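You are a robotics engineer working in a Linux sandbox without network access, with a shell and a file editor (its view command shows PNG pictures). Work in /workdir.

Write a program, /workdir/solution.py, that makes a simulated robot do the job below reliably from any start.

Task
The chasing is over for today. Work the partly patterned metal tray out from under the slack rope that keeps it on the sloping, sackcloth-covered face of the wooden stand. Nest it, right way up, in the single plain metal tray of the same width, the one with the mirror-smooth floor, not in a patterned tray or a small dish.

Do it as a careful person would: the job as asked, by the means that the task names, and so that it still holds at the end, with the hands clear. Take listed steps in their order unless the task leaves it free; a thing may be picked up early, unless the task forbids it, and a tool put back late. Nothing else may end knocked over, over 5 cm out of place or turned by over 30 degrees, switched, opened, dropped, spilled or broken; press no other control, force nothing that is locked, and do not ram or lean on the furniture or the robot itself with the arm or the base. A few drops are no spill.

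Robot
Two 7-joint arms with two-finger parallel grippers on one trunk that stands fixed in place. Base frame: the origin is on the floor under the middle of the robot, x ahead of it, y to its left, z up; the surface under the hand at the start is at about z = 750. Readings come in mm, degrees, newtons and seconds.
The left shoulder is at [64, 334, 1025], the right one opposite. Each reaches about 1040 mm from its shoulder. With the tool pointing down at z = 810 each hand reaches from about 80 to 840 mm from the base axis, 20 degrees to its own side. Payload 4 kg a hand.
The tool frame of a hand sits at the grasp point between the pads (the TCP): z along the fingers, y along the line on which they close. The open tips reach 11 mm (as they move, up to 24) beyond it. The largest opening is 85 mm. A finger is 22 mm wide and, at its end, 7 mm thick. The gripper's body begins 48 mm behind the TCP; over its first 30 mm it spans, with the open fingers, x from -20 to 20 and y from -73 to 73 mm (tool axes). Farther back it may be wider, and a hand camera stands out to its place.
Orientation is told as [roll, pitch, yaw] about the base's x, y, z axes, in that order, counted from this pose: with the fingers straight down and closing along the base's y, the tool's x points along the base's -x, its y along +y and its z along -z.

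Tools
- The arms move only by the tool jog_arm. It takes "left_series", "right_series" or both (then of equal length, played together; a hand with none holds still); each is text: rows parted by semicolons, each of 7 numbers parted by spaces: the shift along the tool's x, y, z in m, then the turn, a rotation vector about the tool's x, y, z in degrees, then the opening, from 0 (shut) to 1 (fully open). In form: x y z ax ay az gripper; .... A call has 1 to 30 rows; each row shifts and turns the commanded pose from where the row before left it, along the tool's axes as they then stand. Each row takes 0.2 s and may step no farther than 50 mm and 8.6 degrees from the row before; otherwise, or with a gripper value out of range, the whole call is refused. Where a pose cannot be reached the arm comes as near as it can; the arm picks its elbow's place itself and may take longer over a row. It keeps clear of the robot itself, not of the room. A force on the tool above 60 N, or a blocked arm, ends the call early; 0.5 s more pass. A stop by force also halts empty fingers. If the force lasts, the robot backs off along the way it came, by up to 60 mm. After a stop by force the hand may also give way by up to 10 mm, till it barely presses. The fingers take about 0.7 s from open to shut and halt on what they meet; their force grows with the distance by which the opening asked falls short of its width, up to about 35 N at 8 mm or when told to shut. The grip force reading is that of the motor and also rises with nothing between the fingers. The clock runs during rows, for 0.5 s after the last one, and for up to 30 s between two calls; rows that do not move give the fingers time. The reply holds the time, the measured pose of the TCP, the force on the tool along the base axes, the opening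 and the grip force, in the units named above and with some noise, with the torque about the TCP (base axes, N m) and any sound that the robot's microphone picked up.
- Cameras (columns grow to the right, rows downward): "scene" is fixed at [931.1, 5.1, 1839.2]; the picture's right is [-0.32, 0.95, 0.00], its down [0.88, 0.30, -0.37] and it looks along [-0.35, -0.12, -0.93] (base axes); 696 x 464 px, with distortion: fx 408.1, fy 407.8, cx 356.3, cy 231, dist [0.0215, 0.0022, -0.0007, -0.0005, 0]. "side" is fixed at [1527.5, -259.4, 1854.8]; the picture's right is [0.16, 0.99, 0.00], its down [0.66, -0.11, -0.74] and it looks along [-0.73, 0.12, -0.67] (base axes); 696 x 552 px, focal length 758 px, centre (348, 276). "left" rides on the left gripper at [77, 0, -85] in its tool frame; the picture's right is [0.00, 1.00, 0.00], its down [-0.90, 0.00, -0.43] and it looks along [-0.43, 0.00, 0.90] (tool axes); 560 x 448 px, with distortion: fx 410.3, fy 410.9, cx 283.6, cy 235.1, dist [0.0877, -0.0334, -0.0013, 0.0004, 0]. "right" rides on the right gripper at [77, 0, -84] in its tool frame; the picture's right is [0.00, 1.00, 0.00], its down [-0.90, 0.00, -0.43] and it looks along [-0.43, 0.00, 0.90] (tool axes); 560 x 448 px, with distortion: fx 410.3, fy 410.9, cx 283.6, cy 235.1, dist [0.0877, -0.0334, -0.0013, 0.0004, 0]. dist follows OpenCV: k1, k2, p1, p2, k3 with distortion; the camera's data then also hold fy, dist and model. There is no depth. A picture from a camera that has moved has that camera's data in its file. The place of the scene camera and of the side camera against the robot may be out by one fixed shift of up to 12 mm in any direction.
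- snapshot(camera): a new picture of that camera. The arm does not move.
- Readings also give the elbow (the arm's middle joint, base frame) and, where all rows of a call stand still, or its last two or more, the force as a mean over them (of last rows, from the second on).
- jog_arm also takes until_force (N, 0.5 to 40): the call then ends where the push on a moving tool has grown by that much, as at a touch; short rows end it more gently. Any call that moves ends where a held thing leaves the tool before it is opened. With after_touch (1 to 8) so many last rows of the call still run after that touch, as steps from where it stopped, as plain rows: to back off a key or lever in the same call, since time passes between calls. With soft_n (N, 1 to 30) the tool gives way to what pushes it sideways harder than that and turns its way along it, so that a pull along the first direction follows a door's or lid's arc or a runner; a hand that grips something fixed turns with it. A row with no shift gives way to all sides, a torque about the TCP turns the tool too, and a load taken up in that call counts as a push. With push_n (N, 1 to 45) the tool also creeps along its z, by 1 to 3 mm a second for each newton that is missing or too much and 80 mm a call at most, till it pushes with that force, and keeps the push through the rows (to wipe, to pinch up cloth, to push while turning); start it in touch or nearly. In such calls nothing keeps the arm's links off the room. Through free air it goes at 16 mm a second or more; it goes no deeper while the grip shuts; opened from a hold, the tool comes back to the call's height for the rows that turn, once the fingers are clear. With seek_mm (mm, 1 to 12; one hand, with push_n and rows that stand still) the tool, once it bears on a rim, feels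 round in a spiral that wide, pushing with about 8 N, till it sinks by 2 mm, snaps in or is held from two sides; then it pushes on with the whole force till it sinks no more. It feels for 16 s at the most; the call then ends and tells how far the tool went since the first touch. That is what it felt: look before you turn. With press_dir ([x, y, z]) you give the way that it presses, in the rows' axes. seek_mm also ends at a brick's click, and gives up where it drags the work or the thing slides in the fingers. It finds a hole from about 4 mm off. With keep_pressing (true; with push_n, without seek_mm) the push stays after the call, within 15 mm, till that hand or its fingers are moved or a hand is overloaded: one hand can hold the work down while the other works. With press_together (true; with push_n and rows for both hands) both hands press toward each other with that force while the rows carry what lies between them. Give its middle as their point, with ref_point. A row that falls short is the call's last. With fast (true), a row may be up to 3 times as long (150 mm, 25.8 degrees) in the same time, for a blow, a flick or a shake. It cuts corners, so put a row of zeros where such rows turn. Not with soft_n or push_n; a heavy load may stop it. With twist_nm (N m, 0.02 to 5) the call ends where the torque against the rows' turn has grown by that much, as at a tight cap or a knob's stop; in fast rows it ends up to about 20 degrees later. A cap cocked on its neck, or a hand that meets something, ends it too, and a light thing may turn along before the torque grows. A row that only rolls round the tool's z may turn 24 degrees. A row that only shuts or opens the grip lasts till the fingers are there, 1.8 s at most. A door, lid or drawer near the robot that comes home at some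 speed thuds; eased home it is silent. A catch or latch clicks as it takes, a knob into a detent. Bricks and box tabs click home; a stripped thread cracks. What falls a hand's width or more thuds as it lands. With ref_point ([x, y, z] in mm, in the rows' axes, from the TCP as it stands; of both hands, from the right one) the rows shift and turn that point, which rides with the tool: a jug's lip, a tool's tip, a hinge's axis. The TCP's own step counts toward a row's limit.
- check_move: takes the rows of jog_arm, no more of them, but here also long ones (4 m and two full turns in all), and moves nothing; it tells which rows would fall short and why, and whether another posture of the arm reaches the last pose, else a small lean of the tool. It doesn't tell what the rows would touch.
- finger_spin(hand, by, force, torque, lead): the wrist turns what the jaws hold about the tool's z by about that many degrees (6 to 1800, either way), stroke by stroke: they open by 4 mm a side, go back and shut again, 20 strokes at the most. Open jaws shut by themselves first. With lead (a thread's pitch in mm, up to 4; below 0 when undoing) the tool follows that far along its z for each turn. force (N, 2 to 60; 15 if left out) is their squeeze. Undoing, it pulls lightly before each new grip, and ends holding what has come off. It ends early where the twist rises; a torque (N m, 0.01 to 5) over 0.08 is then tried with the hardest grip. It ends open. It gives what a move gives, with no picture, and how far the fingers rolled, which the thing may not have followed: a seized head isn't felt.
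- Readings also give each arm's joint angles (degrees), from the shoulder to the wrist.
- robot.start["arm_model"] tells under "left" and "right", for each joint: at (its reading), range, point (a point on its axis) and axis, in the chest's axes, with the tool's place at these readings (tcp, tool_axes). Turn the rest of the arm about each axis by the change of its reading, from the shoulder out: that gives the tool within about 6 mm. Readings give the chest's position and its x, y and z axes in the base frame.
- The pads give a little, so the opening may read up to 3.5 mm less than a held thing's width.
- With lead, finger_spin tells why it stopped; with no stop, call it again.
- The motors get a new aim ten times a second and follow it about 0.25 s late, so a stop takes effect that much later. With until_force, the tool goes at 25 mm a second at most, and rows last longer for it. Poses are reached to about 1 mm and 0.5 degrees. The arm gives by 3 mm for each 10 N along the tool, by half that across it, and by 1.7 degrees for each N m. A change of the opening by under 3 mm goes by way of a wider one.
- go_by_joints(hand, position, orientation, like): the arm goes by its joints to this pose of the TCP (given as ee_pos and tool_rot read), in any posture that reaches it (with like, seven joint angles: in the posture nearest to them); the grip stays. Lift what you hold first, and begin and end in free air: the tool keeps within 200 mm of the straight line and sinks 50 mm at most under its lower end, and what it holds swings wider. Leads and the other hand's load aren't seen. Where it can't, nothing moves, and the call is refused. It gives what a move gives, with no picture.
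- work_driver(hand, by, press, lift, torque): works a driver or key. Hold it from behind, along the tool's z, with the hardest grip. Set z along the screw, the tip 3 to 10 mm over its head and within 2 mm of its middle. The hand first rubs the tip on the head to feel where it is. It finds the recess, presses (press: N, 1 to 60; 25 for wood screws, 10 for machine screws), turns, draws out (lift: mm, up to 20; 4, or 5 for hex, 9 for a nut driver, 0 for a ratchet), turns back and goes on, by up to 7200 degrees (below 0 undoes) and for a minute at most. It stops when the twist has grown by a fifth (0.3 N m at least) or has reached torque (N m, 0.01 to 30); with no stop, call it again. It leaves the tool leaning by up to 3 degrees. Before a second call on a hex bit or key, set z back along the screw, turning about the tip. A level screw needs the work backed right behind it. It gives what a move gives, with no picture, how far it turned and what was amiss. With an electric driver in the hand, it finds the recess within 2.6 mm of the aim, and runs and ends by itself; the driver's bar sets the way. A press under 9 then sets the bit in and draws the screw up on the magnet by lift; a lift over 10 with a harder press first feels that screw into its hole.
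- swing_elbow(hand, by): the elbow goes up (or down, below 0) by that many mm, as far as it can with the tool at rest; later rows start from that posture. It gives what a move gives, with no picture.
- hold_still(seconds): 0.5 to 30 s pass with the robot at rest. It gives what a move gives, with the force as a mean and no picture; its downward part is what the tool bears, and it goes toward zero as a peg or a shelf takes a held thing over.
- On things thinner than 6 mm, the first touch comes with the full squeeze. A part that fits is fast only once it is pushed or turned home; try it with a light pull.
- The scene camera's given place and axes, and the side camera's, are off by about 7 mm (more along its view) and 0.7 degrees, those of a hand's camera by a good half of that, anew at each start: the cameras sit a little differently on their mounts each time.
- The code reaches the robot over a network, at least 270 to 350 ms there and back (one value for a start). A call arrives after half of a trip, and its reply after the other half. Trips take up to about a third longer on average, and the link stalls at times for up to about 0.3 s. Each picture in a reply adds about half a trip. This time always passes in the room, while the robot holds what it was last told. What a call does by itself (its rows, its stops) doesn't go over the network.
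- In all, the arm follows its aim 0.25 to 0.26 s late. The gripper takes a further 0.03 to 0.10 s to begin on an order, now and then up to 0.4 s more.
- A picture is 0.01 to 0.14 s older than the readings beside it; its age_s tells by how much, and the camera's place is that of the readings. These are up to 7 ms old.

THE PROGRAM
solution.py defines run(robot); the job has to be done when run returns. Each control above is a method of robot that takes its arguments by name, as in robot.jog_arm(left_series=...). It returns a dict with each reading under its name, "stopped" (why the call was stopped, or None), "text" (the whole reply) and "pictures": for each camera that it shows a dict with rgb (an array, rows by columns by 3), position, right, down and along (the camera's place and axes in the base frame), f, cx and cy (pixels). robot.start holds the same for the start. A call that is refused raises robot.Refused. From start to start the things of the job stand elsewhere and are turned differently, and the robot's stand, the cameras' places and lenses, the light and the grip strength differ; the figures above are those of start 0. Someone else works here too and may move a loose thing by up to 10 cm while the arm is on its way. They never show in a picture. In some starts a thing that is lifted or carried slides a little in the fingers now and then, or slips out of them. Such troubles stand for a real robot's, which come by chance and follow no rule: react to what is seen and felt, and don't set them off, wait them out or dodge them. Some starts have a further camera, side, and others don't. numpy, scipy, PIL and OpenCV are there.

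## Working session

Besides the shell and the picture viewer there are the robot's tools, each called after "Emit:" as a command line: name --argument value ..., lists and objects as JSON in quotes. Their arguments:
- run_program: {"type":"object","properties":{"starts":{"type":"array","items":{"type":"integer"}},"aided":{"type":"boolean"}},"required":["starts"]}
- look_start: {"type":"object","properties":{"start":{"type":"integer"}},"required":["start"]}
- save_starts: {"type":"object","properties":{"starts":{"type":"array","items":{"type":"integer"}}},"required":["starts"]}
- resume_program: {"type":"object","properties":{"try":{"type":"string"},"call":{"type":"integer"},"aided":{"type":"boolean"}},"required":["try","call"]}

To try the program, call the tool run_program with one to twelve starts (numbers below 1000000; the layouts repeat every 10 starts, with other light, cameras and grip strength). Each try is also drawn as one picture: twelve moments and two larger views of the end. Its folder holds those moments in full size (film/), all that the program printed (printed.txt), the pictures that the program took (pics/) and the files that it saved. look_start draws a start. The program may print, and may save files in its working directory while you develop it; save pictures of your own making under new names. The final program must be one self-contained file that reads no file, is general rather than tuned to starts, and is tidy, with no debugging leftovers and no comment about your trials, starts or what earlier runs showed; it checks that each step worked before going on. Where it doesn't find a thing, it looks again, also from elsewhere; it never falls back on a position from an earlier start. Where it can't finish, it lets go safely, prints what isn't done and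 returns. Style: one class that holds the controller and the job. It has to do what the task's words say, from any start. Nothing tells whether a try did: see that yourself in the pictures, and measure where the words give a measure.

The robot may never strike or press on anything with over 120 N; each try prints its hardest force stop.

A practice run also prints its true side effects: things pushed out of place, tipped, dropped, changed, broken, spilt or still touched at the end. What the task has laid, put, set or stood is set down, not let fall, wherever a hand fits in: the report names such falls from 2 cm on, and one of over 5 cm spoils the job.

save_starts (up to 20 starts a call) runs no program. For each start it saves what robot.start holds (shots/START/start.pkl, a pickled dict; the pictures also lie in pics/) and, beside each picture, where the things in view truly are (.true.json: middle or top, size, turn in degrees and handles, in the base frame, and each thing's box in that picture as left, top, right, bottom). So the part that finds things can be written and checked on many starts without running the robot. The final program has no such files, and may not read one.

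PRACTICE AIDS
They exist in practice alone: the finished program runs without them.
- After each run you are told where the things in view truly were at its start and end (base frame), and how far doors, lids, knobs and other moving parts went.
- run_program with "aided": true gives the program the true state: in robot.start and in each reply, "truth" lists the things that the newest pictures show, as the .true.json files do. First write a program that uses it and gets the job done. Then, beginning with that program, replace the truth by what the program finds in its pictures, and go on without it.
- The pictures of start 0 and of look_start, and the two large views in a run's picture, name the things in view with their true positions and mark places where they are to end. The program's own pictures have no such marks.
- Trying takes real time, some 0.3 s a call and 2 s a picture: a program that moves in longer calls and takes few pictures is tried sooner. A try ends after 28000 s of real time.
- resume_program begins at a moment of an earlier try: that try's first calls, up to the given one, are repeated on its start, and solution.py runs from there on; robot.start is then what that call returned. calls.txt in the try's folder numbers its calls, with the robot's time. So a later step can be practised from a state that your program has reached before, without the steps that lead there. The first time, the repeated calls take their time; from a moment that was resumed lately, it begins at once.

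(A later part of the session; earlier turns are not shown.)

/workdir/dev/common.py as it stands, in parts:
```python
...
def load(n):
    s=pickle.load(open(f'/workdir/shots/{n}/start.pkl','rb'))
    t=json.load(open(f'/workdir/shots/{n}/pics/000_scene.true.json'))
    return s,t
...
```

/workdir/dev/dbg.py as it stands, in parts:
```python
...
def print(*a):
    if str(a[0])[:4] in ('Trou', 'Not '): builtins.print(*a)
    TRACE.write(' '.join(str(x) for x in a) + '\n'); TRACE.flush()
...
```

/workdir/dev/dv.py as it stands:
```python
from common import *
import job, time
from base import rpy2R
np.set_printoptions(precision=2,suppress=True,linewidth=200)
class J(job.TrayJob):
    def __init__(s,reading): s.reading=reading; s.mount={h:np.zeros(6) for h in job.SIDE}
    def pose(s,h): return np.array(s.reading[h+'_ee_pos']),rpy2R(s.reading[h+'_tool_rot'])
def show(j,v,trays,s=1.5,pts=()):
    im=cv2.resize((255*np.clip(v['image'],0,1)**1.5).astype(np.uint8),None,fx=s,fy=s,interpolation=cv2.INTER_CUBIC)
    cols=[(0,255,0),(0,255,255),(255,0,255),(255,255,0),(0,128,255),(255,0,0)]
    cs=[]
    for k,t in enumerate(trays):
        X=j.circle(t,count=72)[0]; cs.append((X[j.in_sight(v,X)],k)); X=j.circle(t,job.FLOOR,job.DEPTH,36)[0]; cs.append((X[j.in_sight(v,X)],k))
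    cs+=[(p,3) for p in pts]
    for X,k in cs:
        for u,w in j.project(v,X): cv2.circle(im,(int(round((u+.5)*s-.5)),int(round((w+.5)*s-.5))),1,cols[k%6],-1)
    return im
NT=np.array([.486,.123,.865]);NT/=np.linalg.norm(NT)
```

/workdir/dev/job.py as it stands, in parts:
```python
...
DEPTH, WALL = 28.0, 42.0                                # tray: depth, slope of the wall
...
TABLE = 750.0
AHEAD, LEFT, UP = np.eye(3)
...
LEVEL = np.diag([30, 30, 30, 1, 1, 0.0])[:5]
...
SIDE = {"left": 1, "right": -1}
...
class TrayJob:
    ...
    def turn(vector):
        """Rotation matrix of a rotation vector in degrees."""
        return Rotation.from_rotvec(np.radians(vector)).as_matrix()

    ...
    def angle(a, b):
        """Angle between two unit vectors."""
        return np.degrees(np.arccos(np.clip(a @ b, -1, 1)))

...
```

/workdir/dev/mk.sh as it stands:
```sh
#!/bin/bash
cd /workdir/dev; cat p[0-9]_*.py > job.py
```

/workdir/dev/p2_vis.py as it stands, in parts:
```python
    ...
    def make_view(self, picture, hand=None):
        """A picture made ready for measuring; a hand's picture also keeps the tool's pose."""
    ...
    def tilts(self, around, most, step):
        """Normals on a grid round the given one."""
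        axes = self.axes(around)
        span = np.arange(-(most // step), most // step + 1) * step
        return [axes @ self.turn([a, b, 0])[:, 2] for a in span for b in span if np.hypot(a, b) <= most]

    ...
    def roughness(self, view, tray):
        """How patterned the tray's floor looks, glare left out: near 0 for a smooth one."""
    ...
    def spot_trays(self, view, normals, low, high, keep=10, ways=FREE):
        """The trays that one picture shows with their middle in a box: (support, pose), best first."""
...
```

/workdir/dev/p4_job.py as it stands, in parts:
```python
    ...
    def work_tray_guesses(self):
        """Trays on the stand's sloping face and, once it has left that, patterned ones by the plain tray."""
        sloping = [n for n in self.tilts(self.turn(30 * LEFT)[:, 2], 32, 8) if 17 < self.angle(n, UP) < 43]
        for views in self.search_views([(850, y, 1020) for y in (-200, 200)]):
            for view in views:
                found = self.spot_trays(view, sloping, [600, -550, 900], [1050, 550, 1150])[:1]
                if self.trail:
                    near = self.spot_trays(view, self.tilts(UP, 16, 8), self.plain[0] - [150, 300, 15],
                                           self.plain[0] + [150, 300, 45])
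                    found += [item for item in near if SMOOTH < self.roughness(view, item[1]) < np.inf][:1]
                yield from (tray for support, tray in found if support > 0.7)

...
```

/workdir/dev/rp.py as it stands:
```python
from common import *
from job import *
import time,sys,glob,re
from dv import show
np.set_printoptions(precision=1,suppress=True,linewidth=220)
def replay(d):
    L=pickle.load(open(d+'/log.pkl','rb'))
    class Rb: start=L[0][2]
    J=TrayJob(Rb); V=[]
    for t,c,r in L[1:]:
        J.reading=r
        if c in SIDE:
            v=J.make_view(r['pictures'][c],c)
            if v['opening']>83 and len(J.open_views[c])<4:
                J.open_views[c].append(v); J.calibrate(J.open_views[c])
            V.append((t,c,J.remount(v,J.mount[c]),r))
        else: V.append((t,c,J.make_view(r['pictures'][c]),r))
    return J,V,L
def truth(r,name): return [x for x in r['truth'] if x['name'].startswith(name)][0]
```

```bash
cd /workdir/dev; sed -i 's/                if self.trail:/                if self.stand:/; s/Trays on the stand.s sloping face and, once it has left that, patterned ones by the plain tray./Trays on the stand'"'"'s sloping face and, once it has been handled, patterned ones by the plain tray./' p4_job.py; ./mk.sh; cat > z12.py <<'E'
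from rp import *
from dv import NT
import json
level=TABLE+DEPTH+4
for n in range(int(sys.argv[1]),int(sys.argv[2])):
    st=pickle.load(open(f'/workdir/shots/{n}/start.pkl','rb'))
    class Rb: start=st
    J=TrayJob(Rb); T=json.load(open(f'/workdir/shots/{n}/pics/000_scene.true.json'))['things']
    g=lambda k:[np.array(t['centre']) for t in T if t['name'].startswith(k)]
    sl=[x for x in J.tilts(J.turn(30*LEFT)[:,2],32,8) if 17<J.angle(x,UP)<43]
    o=[n]
    for c in J.cameras:
        if c in SIDE: continue
        v=J.make_view(st['pictures'][c])
        f=[(s,J.roughness(v,t),t) for s,t in J.spot_trays(v,[UP],[250,-800,level-18],[950,800,level+25],6,LEVEL) if s>.6]
        P=g('plain')[0]+14*UP if g('plain') else np.zeros(3)
        o.append(c[:2]+' '+' '.join(('P%.2f/%.1f/%d' if np.linalg.norm(t[0]-P)<40 else 'x%.2f/%.1f/%d')%(s,r,np.linalg.norm(t[0]-P)) for s,r,t in f))
        w=J.spot_trays(v,sl,[600,-550,900],[1050,550,1150])[:1]
        o.append(' '.join('W%.2f/%d |'%(s,np.linalg.norm(t[0]-g('part')[0]-14*NT)) for s,t in w))
    print(*o,flush=True)
E
(python3 z12.py 0 20 > a.txt &  python3 z12.py 20 40 > b.txt; wait); cat a.txt b.txt
```

```text
0 sc P0.81/1.1/19 x0.65/3.8/477 W0.90/23 | si P0.90/0.4/27 W0.93/24 |
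1 sc P0.86/0.4/11 W0.84/14 | si P0.92/0.6/6 W0.85/10 |
2 sc P0.85/0.5/20 x0.61/3.6/458 W0.87/29 | si P0.77/0.8/24 P0.77/0.8/28 W0.88/12 |
3 sc P0.88/1.4/19 x0.62/3.6/501 W0.81/18 | si P0.88/2.6/3 W0.87/1 |
4 sc P0.88/1.0/12 W0.88/10 | si P0.90/3.4/6 W0.75/13 |
5 sc P0.85/0.9/18 W0.84/8 | si P0.90/2.6/8 W0.89/13 |
6 sc P0.88/0.8/8 x0.64/3.2/464 x0.63/3.3/493 W0.91/11 | si P0.92/0.8/21 W0.63/66 |
7 sc P0.87/1.0/21 x0.65/3.5/492 W0.91/17 | si P0.90/3.0/9 W0.62/101 |
8 sc P0.86/0.4/23 W0.88/24 | si P0.89/2.7/12 W0.53/281 |
9 sc P0.95/0.9/22 x0.81/3.2/739 x0.68/4.4/511 W0.91/19 | si P0.93/0.4/10 W0.76/116 |
10 sc P0.91/0.5/23 W0.86/14 | si P0.92/0.3/7 W0.88/5 |
11 sc P0.92/1.1/10 x0.68/4.1/500 x0.60/3.9/466 W0.92/2 | si P0.94/3.1/9 W0.68/39 |
12 sc P0.91/0.9/18 x0.68/3.2/783 W0.81/23 | si P0.92/4.5/15 W0.88/15 |
13 sc P0.78/1.1/18 x0.60/1.9/425 W0.82/19 | si P0.90/0.4/15 W0.82/12 |
14 sc P0.92/1.3/28 W0.83/40 | si P0.94/0.3/13 W0.88/12 |
15 sc P0.86/0.8/14 W0.79/12 | si P0.89/1.4/10 W0.50/401 |
16 sc P0.85/1.1/14 W0.85/21 | si P0.92/0.4/15 W0.46/101 |
17 sc P0.92/1.3/11 x0.68/4.1/482 W0.93/7 | si P0.93/2.6/19 W0.89/16 |
18 sc P0.91/0.5/32 W0.86/24 | si P0.87/2.2/17 W0.68/182 |
19 sc P0.91/0.9/19 x0.61/2.6/532 W0.78/18 | si P0.94/0.7/12 W0.86/20 |
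20 sc P0.89/1.3/18 x0.64/3.8/527 x0.62/3.9/520 W0.88/20 | si P0.90/2.9/5 W0.49/73 |
21 sc P0.92/1.1/15 x0.75/5.5/527 x0.61/5.2/488 W0.89/20 | si P0.89/1.1/6 W0.54/123 |
22 sc P0.93/0.9/6 W0.83/6 | si P0.90/3.3/15 W0.87/12 |
23 sc P0.83/1.2/23 x0.63/3.0/462 x0.62/2.9/482 W0.91/17 | si P0.92/1.6/9 W0.48/176 |
24 sc P0.87/0.8/21 x0.60/3.0/511 W0.88/15 | si P0.89/1.9/6 W0.59/121 |
25 sc P0.88/0.8/9 x0.62/3.7/512 W0.85/15 | si P0.94/1.8/6 W0.68/125 |
26 sc P0.85/0.9/17 x0.67/2.9/438 x0.62/3.3/476 W0.86/14 | si P0.91/0.5/9 W0.82/5 |
27 sc P0.85/0.9/23 W0.84/24 | si P0.91/0.3/10 W0.89/15 |
28 sc P0.89/1.2/10 x0.61/3.1/456 x0.61/3.3/482 W0.81/16 | si P0.78/0.4/8 W0.88/8 |
29 sc P0.89/0.9/11 x0.65/3.5/526 x0.61/3.3/492 W0.86/22 | si P0.92/0.3/13 W0.84/15 |
30 sc P0.84/0.4/19 W0.83/20 | si P0.92/0.7/7 W0.83/17 |
31 sc P0.93/0.8/9 x0.74/4.4/500 x0.69/4.3/467 W0.92/15 | si P0.90/3.9/11 W0.71/22 |
32 sc P0.66/1.1/15 x0.61/2.2/412 W0.88/19 | si P0.92/0.7/9 W0.70/101 |
33 sc P0.88/1.2/12 x0.71/3.5/472 W0.89/27 | si P0.91/0.2/13 W0.74/123 |
34 sc P0.90/0.8/13 W0.84/22 | si P0.91/1.2/11 W0.86/11 |
35 sc P0.80/0.5/7 x0.60/3.3/515 W0.89/21 | si P0.93/0.4/5 W0.89/8 |
36 sc P0.90/1.0/16 W0.84/15 | si P0.92/0.7/13 W0.75/197 |
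37 sc P0.85/1.9/25 W0.92/32 | si P0.92/0.3/10 W0.88/18 |
38 sc P0.74/0.9/15 x0.69/3.4/400 x0.68/3.6/426 W0.90/17 | si P0.89/3.7/4 W0.85/8 |
39 sc P0.89/1.0/14 W0.84/14 | si P0.94/0.3/4 W0.81/12 |
```

```bash
cd /workdir/dev; ls; cat mk.sh final.sh; wc -l p*.py; cat p0_head.py p1_geo.py
```

```text
a.txt
b.txt
ba.pkl
ba.py
base.py
cal1.py
common.py
dbg.py
dv.py
ex1.py
ex2.py
ex3.py
ex4.py
ex5.py
ex6.py
final.sh
g1.py
g10.py
g11.py
g12.py
g13.py
g2.py
g3.py
g4.py
g5.py
g6.py
g7.py
g8.py
g9.py
go.sh
job.py
kin.py
m0.npy
mk.sh
old1
old2
old3
old4
old5
p0_head.py
p1_geo.py
p2_vis.py
p3_move.py
p4_job.py
plain.pkl
rp.py
run_tail.txt
sheet.py
sm.py
sol_v1.py
t1.py
tr.sh
v1.py
v2.py
v3.py
v4.py
v5.py
v6.py
v7.py
v8.py
z1.py
z10.py
z11.py
z12.py
z2.py
z3.py
z4.py
z5.py
z6.py
z7.py
z8.py
z9.py
#!/bin/bash
cd /workdir/dev; cat p[0-9]_*.py > job.py
#!/bin/bash
cd /workdir/dev; ./mk.sh; (cat job.py; printf '\n\ndef run(robot):\n    TrayJob(robot).do_job()\n') > ../solution.py; cd /tmp; python3 -c "import sys; sys.path.insert(0,'/workdir'); import solution"; rm -rf /workdir/__pycache__
   44 p0_head.py
   32 p1_geo.py
  298 p2_vis.py
  100 p3_move.py
  327 p4_job.py
  801 total
"""Works the part-chased tray out from under its rope and nests it in the plain tray.

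Both hands pinch the tray's wall, one at each side. To reach the stand they come in skewed, the
fingers pointing forward; on the way back they swing square, to have room at the plain tray.

Lengths are in mm and angles in degrees. A tray's pose is a frame (place, axes) at the middle
of its rim, with z out of its hollow. A tool pose is a frame of the same kind.
"""
import cv2
import numpy as np
from scipy.optimize import least_squares
from scipy.spatial.transform import Rotation, Slerp

RIM, LIP, FLOOR = 145.0, 140.0, 114.0                   # tray: radii of its edge, wall top and floor
DEPTH, WALL = 28.0, 42.0                                # tray: depth, slope of the wall
BITE = 27.0                                             # how far a finger reaches down the wall
WEIGHT = 4.0                                            # tray: its weight in newtons
SMOOTH = 1.5                                            # the most roughness of a plain floor, seen from afar
TABLE = 750.0
AHEAD, LEFT, UP = np.eye(3)
UPRIGHT = np.eye(3)
FREE = np.diag([30, 30, 30, 10, 10, 0.0])[:5]           # likely shifts and tilts of a tray in a fit
LEVEL = np.diag([30, 30, 30, 1, 1, 0.0])[:5]
TOOL_DOWN = np.diag([-1.0, 1.0, -1.0])
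SIDE = {"left": 1, "right": -1}
SHOULDER = {hand: np.array([62.0, 330.0 * side, 1025.0]) for hand, side in SIDE.items()}
ELBOW_UP = [0, 10, 0, 80, 0, 50, 0]                     # joint angles of a working posture
REACH = 718.0                                           # most from the shoulder to the wrist
WRIST = 309.5                                           # from the wrist's middle to the TCP
CAMERA = (np.array([77.0, 0.0, -85.0]),                 # a hand's camera in its tool frame
          Rotation.from_euler("zy", [90, -25.5], degrees=True).as_matrix())


class TrayJob:
    def __init__(self, robot):
        self.robot = robot
        self.reading = robot.start
        self.cameras = [name for name in ("scene", "side", *SIDE) if name in robot.start["pictures"]]
        self.mount = {hand: np.zeros(6) for hand in SIDE}       # each camera's error on its mount
        self.open_views = {hand: [] for hand in SIDE}
        self.grip = {hand: 1.0 for hand in SIDE}
        self.holders = []                                       # the hands that are on the tray
        self.trail = []                                         # the poses that it was carried through
        self.tray = self.stand = self.plain = None              # its pose now, at first; the plain tray's
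    # ------------------------------------------------------------------ geometry

    @staticmethod
    def unit(v):
        v = np.asarray(v, float)
        return v / np.linalg.norm(v, axis=-1, keepdims=True)

    @staticmethod
    def turn(vector):
        """Rotation matrix of a rotation vector in degrees."""
        return Rotation.from_rotvec(np.radians(vector)).as_matrix()

    @staticmethod
    def angle(a, b):
        """Angle between two unit vectors."""
        return np.degrees(np.arccos(np.clip(a @ b, -1, 1)))

    def axes(self, normal, ahead=(1.0, 0.0, 0.0)):
        """Axes with z along the normal and x as near to `ahead` as that allows."""
        z = self.unit(normal)
        x = self.unit(ahead - z * (z @ ahead))
        return np.column_stack([x, np.cross(z, x), z])

    @staticmethod
    def circle(tray, radius=RIM, sunk=0.0, count=144):
        """Points and tangents of a circle on the tray, `sunk` below its rim."""
        place, axes = tray
        a = np.linspace(0, 2 * np.pi, count, endpoint=False)
        out = np.column_stack([np.cos(a), np.sin(a)]) @ axes[:, :2].T
        along = np.column_stack([-np.sin(a), np.cos(a)]) @ axes[:, :2].T
        return place + radius * out - sunk * axes[:, 2], along
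```

```bash
cd /workdir/dev; cat p2_vis.py
```

```text
    # ------------------------------------------------------------------ cameras

    def make_view(self, picture, hand=None):
        """A picture made ready for measuring; a hand's picture also keeps the tool's pose."""
        lens = np.array([[picture["f"], 0, picture["cx"]],
                         [0, picture.get("fy", picture["f"]), picture["cy"]], [0, 0, 1.0]])
        dist = picture.get("dist")
        axes = np.column_stack([picture["right"], picture["down"], picture["along"]])
        image = np.sqrt(np.asarray(picture["rgb"], np.float32) / 255)
        view = {"lens": lens, "dist": np.zeros(5) if dist is None else np.array(dist, float),
                "place": np.array(picture["position"], float),
                "axes": Rotation.from_matrix(axes).as_matrix(),
                "image": cv2.GaussianBlur(image, (0, 0), 0.7), "hand": hand}
        if hand:
            view["tool"] = self.pose(hand)
            view["opening"] = self.width(hand)
            view["given"] = view["place"], view["axes"]
        return view

    def remount(self, view, error):
        """The view with its camera shifted and turned off the given mount (tool axes)."""
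        place, axes = view["given"]
        tool = view["tool"][1]
        return dict(view, place=place + tool @ error[:3], axes=self.turn(tool @ error[3:]) @ axes)

    @staticmethod
    def project(view, points):
        local = (points - view["place"]) @ view["axes"]
        depth = np.maximum(local[..., 2], 1.0)
        x, y = np.clip(local[..., 0] / depth, -1.3, 1.3), np.clip(local[..., 1] / depth, -1.3, 1.3)
        k1, k2, p1, p2, k3 = view["dist"]
        r2 = x * x + y * y
        gain = 1 + r2 * (k1 + r2 * (k2 + r2 * k3))
        bent = np.stack([x * gain + 2 * p1 * x * y + p2 * (r2 + 2 * x * x),
                         y * gain + p1 * (r2 + 2 * y * y) + 2 * p2 * x * y], axis=-1)
        return bent * np.diag(view["lens"])[:2] + view["lens"][:2, 2]

    @staticmethod
    def rays(view, pixels):
        flat = cv2.undistortPoints(np.asarray(pixels, float).reshape(-1, 1, 2), view["lens"], view["dist"])
        return np.column_stack([flat[:, 0], np.ones(len(flat))]) @ view["axes"].T

    @staticmethod
    def sample(image, pixels):
        pixels = pixels.astype(np.float32)
        return cv2.remap(image, pixels[..., 0], pixels[..., 1], cv2.INTER_LINEAR,
                         borderMode=cv2.BORDER_REPLICATE)

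    def in_sight(self, view, points):
        """Which points lie inside the picture, behind neither the camera's own fingers nor a covering tray."""
        pixels = self.project(view, points)
        size = view["image"].shape[1::-1]
        seen = np.all((pixels > 3) & (pixels < np.subtract(size, 4)), axis=1)
        if view["hand"]:
            place, axes = view["tool"]
            eye = (view["place"] - place) @ axes
            way = (points - view["place"]) @ axes
            half = view["opening"] / 2
            tip = 24 - 13 * (half / 42.5) ** 2
            for x in (-11, 0, 11):
                _, y, z = (eye + way * ((x - eye[0]) / np.minimum(way[:, :1], -1e-6))).T
                outer = half + 17 + 2.5 * np.maximum(tip - 38 - z, 0)
                seen &= ~((z < tip + 1) & (abs(y) > half - 3) & (abs(y) < outer))
        if "cover" in view:
            place, axes = view["cover"]
            eye, way = (view["place"] - place) @ axes, (points - view["place"]) @ axes
            for radius, sunk in ((RIM, 0), (FLOOR, DEPTH)):
                crossing = eye - way * (eye[2] + sunk) / way[:, 2:]
                seen &= np.linalg.norm(crossing[:, :2], axis=1) > radius + 5
        return seen

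    def find_edges(self, view, points, tangents, spread):
        """For each model point the likeliest edge across its curve: pixel, normal, offset, contrast."""
        pixels = self.project(view, points)
        along = self.unit(self.project(view, points + 0.5 * tangents) - pixels + 1e-9)
        across = np.column_stack([along[:, 1], -along[:, 0]])
        steps = np.arange(-3 * spread - 1, 3 * spread + 1.1, 0.5)
        line = pixels[:, None] + steps[None, :, None] * across[:, None]
        profile = sum(self.sample(view["image"], line + k * along[:, None]) for k in (-1.5, 0, 1.5)) / 3
        slope = 2 * np.linalg.norm(np.gradient(profile, axis=1), axis=2)
        before, at, after = slope[:, :-2], slope[:, 1:-1], slope[:, 2:]
        peaks = np.where((at >= before) & (at > after), at, 0)
        best = np.argmax(np.sqrt(peaks) * np.exp(-steps[1:-1] ** 2 / (2 * spread ** 2)), axis=1)
        pick = np.arange(len(best)), best
        fine = 0.25 * (after[pick] - before[pick]) / np.maximum(2 * at[pick] - before[pick] - after[pick], 1e-9)
        offset = steps[1:-1][best] + np.clip(fine, -0.25, 0.25)
        return pixels + across * offset[:, None], across, offset, peaks[pick]

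    def pad_outline(self, view):
        """Edges of the open finger pads: points, tangents, and which of them run lengthwise."""
        half = view["opening"] / 2
        lines = []
        for s in (-1, 1):
            lines += [((11, s * (half + 1.5), -24), (11, s * (half + 1.5), 5), 12),
                      ((11, s * (half + 6.7), -24), (11, s * (half + 6.7), 5), 12),
                      ((-11, s * half, -14), (-11, s * half, 4), 8),
                      ((11, s * (half + 2.2), -26), (11, s * (half + 6), -26), 6),
                      ((11, s * (half + 0.7), 8.1), (11, s * (half + 6), 8.1), 6)]
        points = np.vstack([np.linspace(a, b, n) for a, b, n in lines])
        tangents = np.vstack([np.tile(self.unit(np.subtract(b, a)), (n, 1)) for a, b, n in lines])
        place, axes = view["tool"]
        return place + points @ axes.T, tangents @ axes.T, tangents[:, 2] > 0.5

    def calibrate(self, views):
        """Measures how a hand's camera sits on its mount, from the open pads in its pictures."""
        outlines = [self.pad_outline(view) for view in views]
        lengthwise = outlines[0][2]

        def best_shift(shifts, used):
            total = 0
            for view, (points, tangents, _) in zip(views, outlines):
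                view = self.remount(view, np.zeros(6))
                across = self.find_edges(view, points[used], tangents[used], 1)[1]
                pixels = self.project(view, points[used] - (shifts @ view["tool"][1].T)[:, None])
                step = self.sample(view["image"], pixels + across) - self.sample(view["image"], pixels - across)
                total = total + np.sqrt(np.minimum(np.linalg.norm(step, axis=2), 0.15)).mean(axis=1)
            return shifts[np.argmax(total)]

        shift = best_shift(np.mgrid[-13:13.1:0.4, -10:10.1:0.25, 0:1].reshape(3, -1).T, lengthwise)
        shift = best_shift(shift + np.outer(np.arange(-18, 18.1, 0.25), UP), ~lengthwise)
        shift = best_shift(shift + np.mgrid[-2:2.1:0.4, -1:1.1:0.25, -3:3.1:0.5].reshape(3, -1).T,
                           np.ones_like(lengthwise))
        error = np.r_[shift, 0, 0, 0]
        for spread in (2, 1.5, 1):
            found = [self.find_edges(self.remount(view, error), points, tangents, spread)
                     for view, (points, tangents, _) in zip(views, outlines)]

            def misfit(e):
                parts = [np.minimum(contrast / 0.03, 1)
                         * np.sum((self.project(self.remount(view, e), outline[0]) - edge) * across, axis=1)
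                         for view, outline, (edge, across, _, contrast) in zip(views, outlines, found)]
                return np.r_[np.concatenate(parts), e[:3] / 10, e[3:] * 2]

            error = least_squares(misfit, error, loss="soft_l1", f_scale=0.4).x
        self.mount[views[0]["hand"]] = error

    # ------------------------------------------------------------------ finding trays

    def tilts(self, around, most, step):
        """Normals on a grid round the given one."""
        axes = self.axes(around)
        span = np.arange(-(most // step), most // step + 1) * step
        return [axes @ self.turn([a, b, 0])[:, 2] for a in span for b in span if np.hypot(a, b) <= most]

    @staticmethod
    def long_edges(view):
        """Marks the pixels on long, smooth edges, and gives the direction across the edge at each."""
        dx, dy = (cv2.Sobel(view["image"], cv2.CV_32F, *order) for order in ((1, 0), (0, 1)))
        xx, xy, yy = (cv2.GaussianBlur((a * b).sum(axis=2), (0, 0), 2.0) for a, b in ((dx, dx), (dx, dy), (dy, dy)))
        channel = np.argmax(dx ** 2 + dy ** 2, axis=2)[..., None]
        dx, dy = ((1000 * np.take_along_axis(d, channel, 2)[..., 0]).astype(np.int16) for d in (dx, dy))
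        straight = np.hypot(xx - yy, 2 * xy) > 0.65 * (xx + yy)
        return (cv2.Canny(dx, dy, 70, 150, L2gradient=True) > 0) & straight, np.arctan2(2 * xy, xx - yy) / 2

    def edge_rays(self, view, box):
        """Rays to the long edges round a box, and the normals of the sheets they span."""
        marked, across = self.long_edges(view)
        rows, cols = np.nonzero(marked)
        pixels = np.column_stack([cols, rows]).astype(float)
        outline = self.project(view, box)
        near = np.all((pixels >= outline.min(axis=0)) & (pixels <= outline.max(axis=0)), axis=1)
        if near.sum() < 50:
            return None
        across = across[rows[near], cols[near]]
        ray = self.rays(view, pixels[near])
        return ray, np.cross(ray, self.rays(view, pixels[near] + np.column_stack([-np.sin(across), np.cos(across)])))

    def vote_rims(self, view, normals, low, high, keep):
        """Circles of the tray's width that the picture's edges vote for, with the middle in a box."""
        def corners(margin):
            return np.array(np.meshgrid(*zip(low - margin, high + margin))).reshape(3, -1).T

        edges = self.edge_rays(view, corners(np.array([RIM, RIM, RIM / 2])))
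        if edges is None:
            return []
        ray, sheet = edges
        cell = 4.0
        found = []
        for normal in normals:
            axes = self.axes(normal)
            box = (corners(0) - view["place"]) @ axes
            first, last = box.min(axis=0), box.max(axis=0)
            size = ((last - first)[:2] / cell).astype(int) + 1
            local = ray @ axes
            facing = local[:, 2] < -0.1
            spot = local[facing, :2] / -local[facing, 2:]
            inward = self.unit(sheet[facing] @ axes[:, :2] + 1e-15)
            spot = np.vstack([spot, spot]).T.astype(np.float32) / cell
            inward = ((RIM * np.vstack([inward, -inward]) - first[:2]).T / cell + 1).astype(np.float32)
            height = max(-last[2], 40.0)
            while height < -first[2]:
                i, j = (np.clip(height * spot[k] + inward[k], 0, size[k] + 1).astype(int) for k in (0, 1))
                votes = np.bincount(i * (size[1] + 2) + j, minlength=(size + 2).prod()).reshape(size + 2)
                votes = cv2.GaussianBlur(votes[1:-1, 1:-1].astype(np.float32), (0, 0), 1.0)
                for _ in range(3):
                    _, most, _, (j, i) = cv2.minMaxLoc(votes)
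                    offset = axes @ [first[0] + cell * (i + 0.5), first[1] + cell * (j + 0.5), -height]
                    place = view["place"] + offset
                    if most > 0 and np.all((place >= low) & (place <= high)):
                        found.append((most * np.linalg.norm(offset), place, axes))
                    votes[max(i - 10, 0):i + 11, max(j - 10, 0):j + 11] = 0
                height *= 1.025
        picked = []
        for _, place, axes in sorted(found, key=lambda item: -item[0]):
            way = self.unit(place - view["place"])
            same = [(p, a) for p, a in picked if np.linalg.norm(np.cross(p - place, way)) < 60]
            if len(same) < 5 and all(np.linalg.norm(place - p) > 25 or self.angle(axes[:, 2], a[:, 2]) > 12
                                     for p, a in same):
                picked.append((place, axes))
                if len(picked) == keep:
                    break
        return picked

    def displace(self, tray, motion, pivot):
        """A tray's pose after a shift and a turn about a pivot, all in its own frame."""
        turn = self.turn(motion[3:])
        return self.compose(tray, (pivot - turn @ pivot + motion[:3], turn))

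    def fit_edges(self, model, count, spreads):
        """The unknowns, each likely within 1 of 0, with which a model's tray has its rim on its views' edges."""
        unknowns = np.zeros(count)
        for spread in spreads:
            views, tray = model(unknowns)
            points, tangents = self.circle(tray)
            found = [(self.in_sight(view, points), *self.find_edges(view, points, tangents, spread))
                     for view in views]

            def misfit(values):
                views, tray = model(values)
                rim = self.circle(tray)[0]
                off = np.concatenate([seen * np.minimum(contrast / 0.06, 1)
                                      * np.sum((self.project(view, rim) - edge) * across, axis=1)
                                      for view, (seen, edge, across, _, contrast) in zip(views, found)])
                return np.r_[np.sign(off) * spread / 2 * np.sqrt(np.log1p((2 * off / spread) ** 2)), values]

            unknowns = least_squares(misfit, unknowns, max_nfev=12).x
        return unknowns

    def fit_rim(self, views, tray, ways=FREE, pivot=np.zeros(3), spreads=(3, 2, 1.5, 1, 1)):
        """Moves a tray's pose along the given ways till its rim lies on the edges of all the views."""
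        def model(values):
            return views, self.displace(tray, values @ ways, pivot)

        return model(self.fit_edges(model, len(ways), spreads))[1]

    def align_cameras(self, views, tray):
        """Turns each hand's camera about its pads, which calibrate cannot tell, till the views agree on the tray."""
        def mounts(values):
            return {hand: self.mount[hand] + np.r_[self.turn(turn) @ CAMERA[0] - CAMERA[0], turn]
                    for hand, turn in zip(SIDE, 0.2 * values[5:].reshape(2, 3))}

        def model(values):
            errors = mounts(values)
            return ([self.remount(view, errors[view["hand"]]) for view in views],
                    self.displace(tray, values[:5] @ FREE, np.zeros(3)))

        values = self.fit_edges(model, 11, (4, 3, 2, 1.5, 1, 1))
        views, tray = model(values)
        self.mount = mounts(values)
        return tray

    def support(self, view, tray, least=50):
        """The share of the rim's points in sight, counted as `least` at least, that show as an edge."""
        points, tangents = self.circle(tray)
        seen = self.in_sight(view, points)
        _, _, offset, contrast = self.find_edges(view, points, tangents, 1)
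        return np.sum(seen * np.minimum(contrast / 0.06, 1) * np.exp(-offset ** 2 / 2)) / max(seen.sum(), least)

    def roughness(self, view, tray):
        """How patterned the tray's floor looks, glare left out: near 0 for a smooth one."""
        grey = view["image"].mean(axis=2)
        grain = cv2.GaussianBlur(abs(grey - cv2.GaussianBlur(grey, (0, 0), 2.0)), (0, 0), 1.5)
        points = np.vstack([self.circle(tray, radius, DEPTH, int(radius))[0] for radius in range(30, 106, 8)])
        pixels = self.project(view, points[self.in_sight(view, points)])[None]
        if pixels.shape[1] < 150:
            return np.inf
        light = self.sample(grey, pixels)[0]
        grain = (self.sample(grain, pixels)[0] / (light + 0.05))[light < 0.93]
        return 100 * np.percentile(grain, 35) if len(grain) > 60 else np.inf

    def spot_trays(self, view, normals, low, high, keep=10, ways=FREE):
        """The trays that one picture shows with their middle in a box: (support, pose), best first."""
        low, high = np.array(low, float), np.array(high, float)
        found = []
        for guess in self.vote_rims(view, normals, low, high, keep):
            tray = self.fit_rim([view], guess, ways)
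            # The circle may be the floor's edge of a tray that lies nearer.
            nearer = view["place"] + (tray[0] - view["place"]) * FLOOR / RIM + DEPTH * tray[1][:, 2]
            outer = self.fit_rim([view], (nearer, tray[1]), ways)
            if self.support(view, outer) > max(self.support(view, tray) - 0.1, 0.6):
                tray = outer
            if np.all((tray[0] > low - 15) & (tray[0] < high + 15)):
                found.append((self.support(view, tray), tray))
        picked = []
        for support, tray in sorted(found, key=lambda item: -item[0]):
            if all(np.linalg.norm(tray[0] - other[0]) > 40 for _, other in picked):
                picked.append((support, tray))
        return picked
```

```bash
cd /workdir/dev; cat p3_move.py
```

```text
    # ------------------------------------------------------------------ moving

    def pose(self, hand):
        """The measured pose of a hand."""
        turned = Rotation.from_euler("xyz", self.reading[hand + "_tool_rot"], degrees=True)
        return np.array(self.reading[hand + "_ee_pos"], float), turned.as_matrix() @ TOOL_DOWN

    def width(self, hand):
        return self.reading[hand + "_gripper_width"]

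    @staticmethod
    def compose(outer, inner):
        """A frame given within another one, in the outer one's own terms."""
        return outer[0] + outer[1] @ inner[0], outer[1] @ inner[1]

    @staticmethod
    def invert(frame):
        return -frame[1].T @ frame[0], frame[1].T

    @staticmethod
    def legs(paths, step, turn):
        """Cuts the hands' paths into legs that set off and end gently, with one frame for each row."""
        places = {hand: np.array([place for place, _ in path]) for hand, path in paths.items()}
        turns = {hand: Rotation.from_matrix([axes for _, axes in path]) for hand, path in paths.items()}
        costs = [np.linalg.norm(np.diff(p, axis=0), axis=1) / step for p in places.values()]
        costs += [np.degrees((t[:-1].inv() * t[1:]).magnitude()) / turn for t in turns.values()]
        marks = np.r_[0, np.cumsum(np.max(costs, axis=0) + 1e-6)]
        ends = np.linspace(0, marks[-1], int(marks[-1] // 28) + 2)
        for first, last in zip(ends, ends[1:]):
            rows = np.arange(1, np.ceil(last - first) + 3)
            speed = np.minimum(np.minimum(rows, rows[::-1]), 3)
            at = np.minimum(first + (last - first) * np.cumsum(speed) / speed.sum(), marks[-1])
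            yield {hand: list(zip(np.column_stack([np.interp(at, marks, column) for column in places[hand].T]),
                                  Slerp(marks, turns[hand])(at).as_matrix())) for hand in paths}

    @staticmethod
    def series(start, frames, grip):
        """The text of the rows that lead from `start` through the frames."""
        rows = []
        for frame in frames:
            shift = start[1].T @ (frame[0] - start[0]) / 1000
            spin = Rotation.from_matrix(start[1].T @ frame[1]).as_rotvec(degrees=True)
            rows.append(" ".join(f"{value:.6f}" for value in (*shift, *spin, grip)))
            start = frame
        return ";".join(rows)

    def move(self, paths, step=45.0, turn=8.0, **options):
        """Leads each hand through its poses, both in step. Returns why they were stopped, or None."""
        starts = {hand: self.pose(hand) for hand in paths}
        for leg in self.legs({hand: [starts[hand], *path] for hand, path in paths.items()}, step, turn):
            rows = {hand + "_series": self.series(starts[hand], leg[hand], self.grip[hand]) for hand in leg}
            self.reading = self.robot.jog_arm(**rows, **options)
            if self.reading["stopped"]:
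                break
            starts = {hand: frames[-1] for hand, frames in leg.items()}
        return self.reading["stopped"]

    def set_grip(self, hands, opening):
        self.grip.update(dict.fromkeys(hands, opening))
        rows = ";".join([f"0 0 0 0 0 0 {opening}"] * 4)
        self.reading = self.robot.jog_arm(**{hand + "_series": rows for hand in hands})

    def travel(self, hand, pose):
        """Takes an empty hand to a pose in free air: straight, or by its joints if it must turn far or falls short."""
        if not self.is_near(self.pose(hand), pose) and self.angle(pose[1][:, 0], self.pose(hand)[1][:, 0]) < 90:
            self.move({hand: [pose]})
        if self.is_near(self.pose(hand), pose):
            return
        orientation = Rotation.from_matrix(pose[1] @ TOOL_DOWN).as_euler("xyz", degrees=True)
        try:
            self.reading = self.robot.go_by_joints(hand=hand, position=pose[0].tolist(),
                                                   orientation=orientation.tolist(), like=ELBOW_UP)
        except self.robot.Refused:
            self.move({hand: [pose]})

    @staticmethod
    def is_near(frame, other, within=20):
        return (np.linalg.norm(frame[0] - other[0]) < within
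                and Rotation.from_matrix(frame[1].T @ other[1]).magnitude() < np.radians(5))

    def stretch(self, hand, pose):
        """How far the wrist stands from the shoulder at a tool pose."""
        return np.linalg.norm(pose[0] - WRIST * pose[1][:, 2] - SHOULDER[hand])

    def gaze(self, eye, target, down):
        """The tool pose that puts a hand's camera at `eye`, looking at the target."""
        axes = self.axes(target - eye, down) @ self.turn(-90 * UP) @ CAMERA[1].T
        return eye - axes @ CAMERA[0], axes

    def look(self, camera):
        """A new view; a hand's first few with open fingers also serve to calibrate its camera."""
        picture = self.robot.snapshot(camera=camera)["pictures"][camera]
        if camera not in SIDE:
            return self.make_view(picture)
        view = self.make_view(picture, camera)
        if view["opening"] > 83 and len(self.open_views[camera]) < 4:
            self.open_views[camera].append(view)
            self.calibrate(self.open_views[camera])
        return self.remount(view, self.mount[camera])
```

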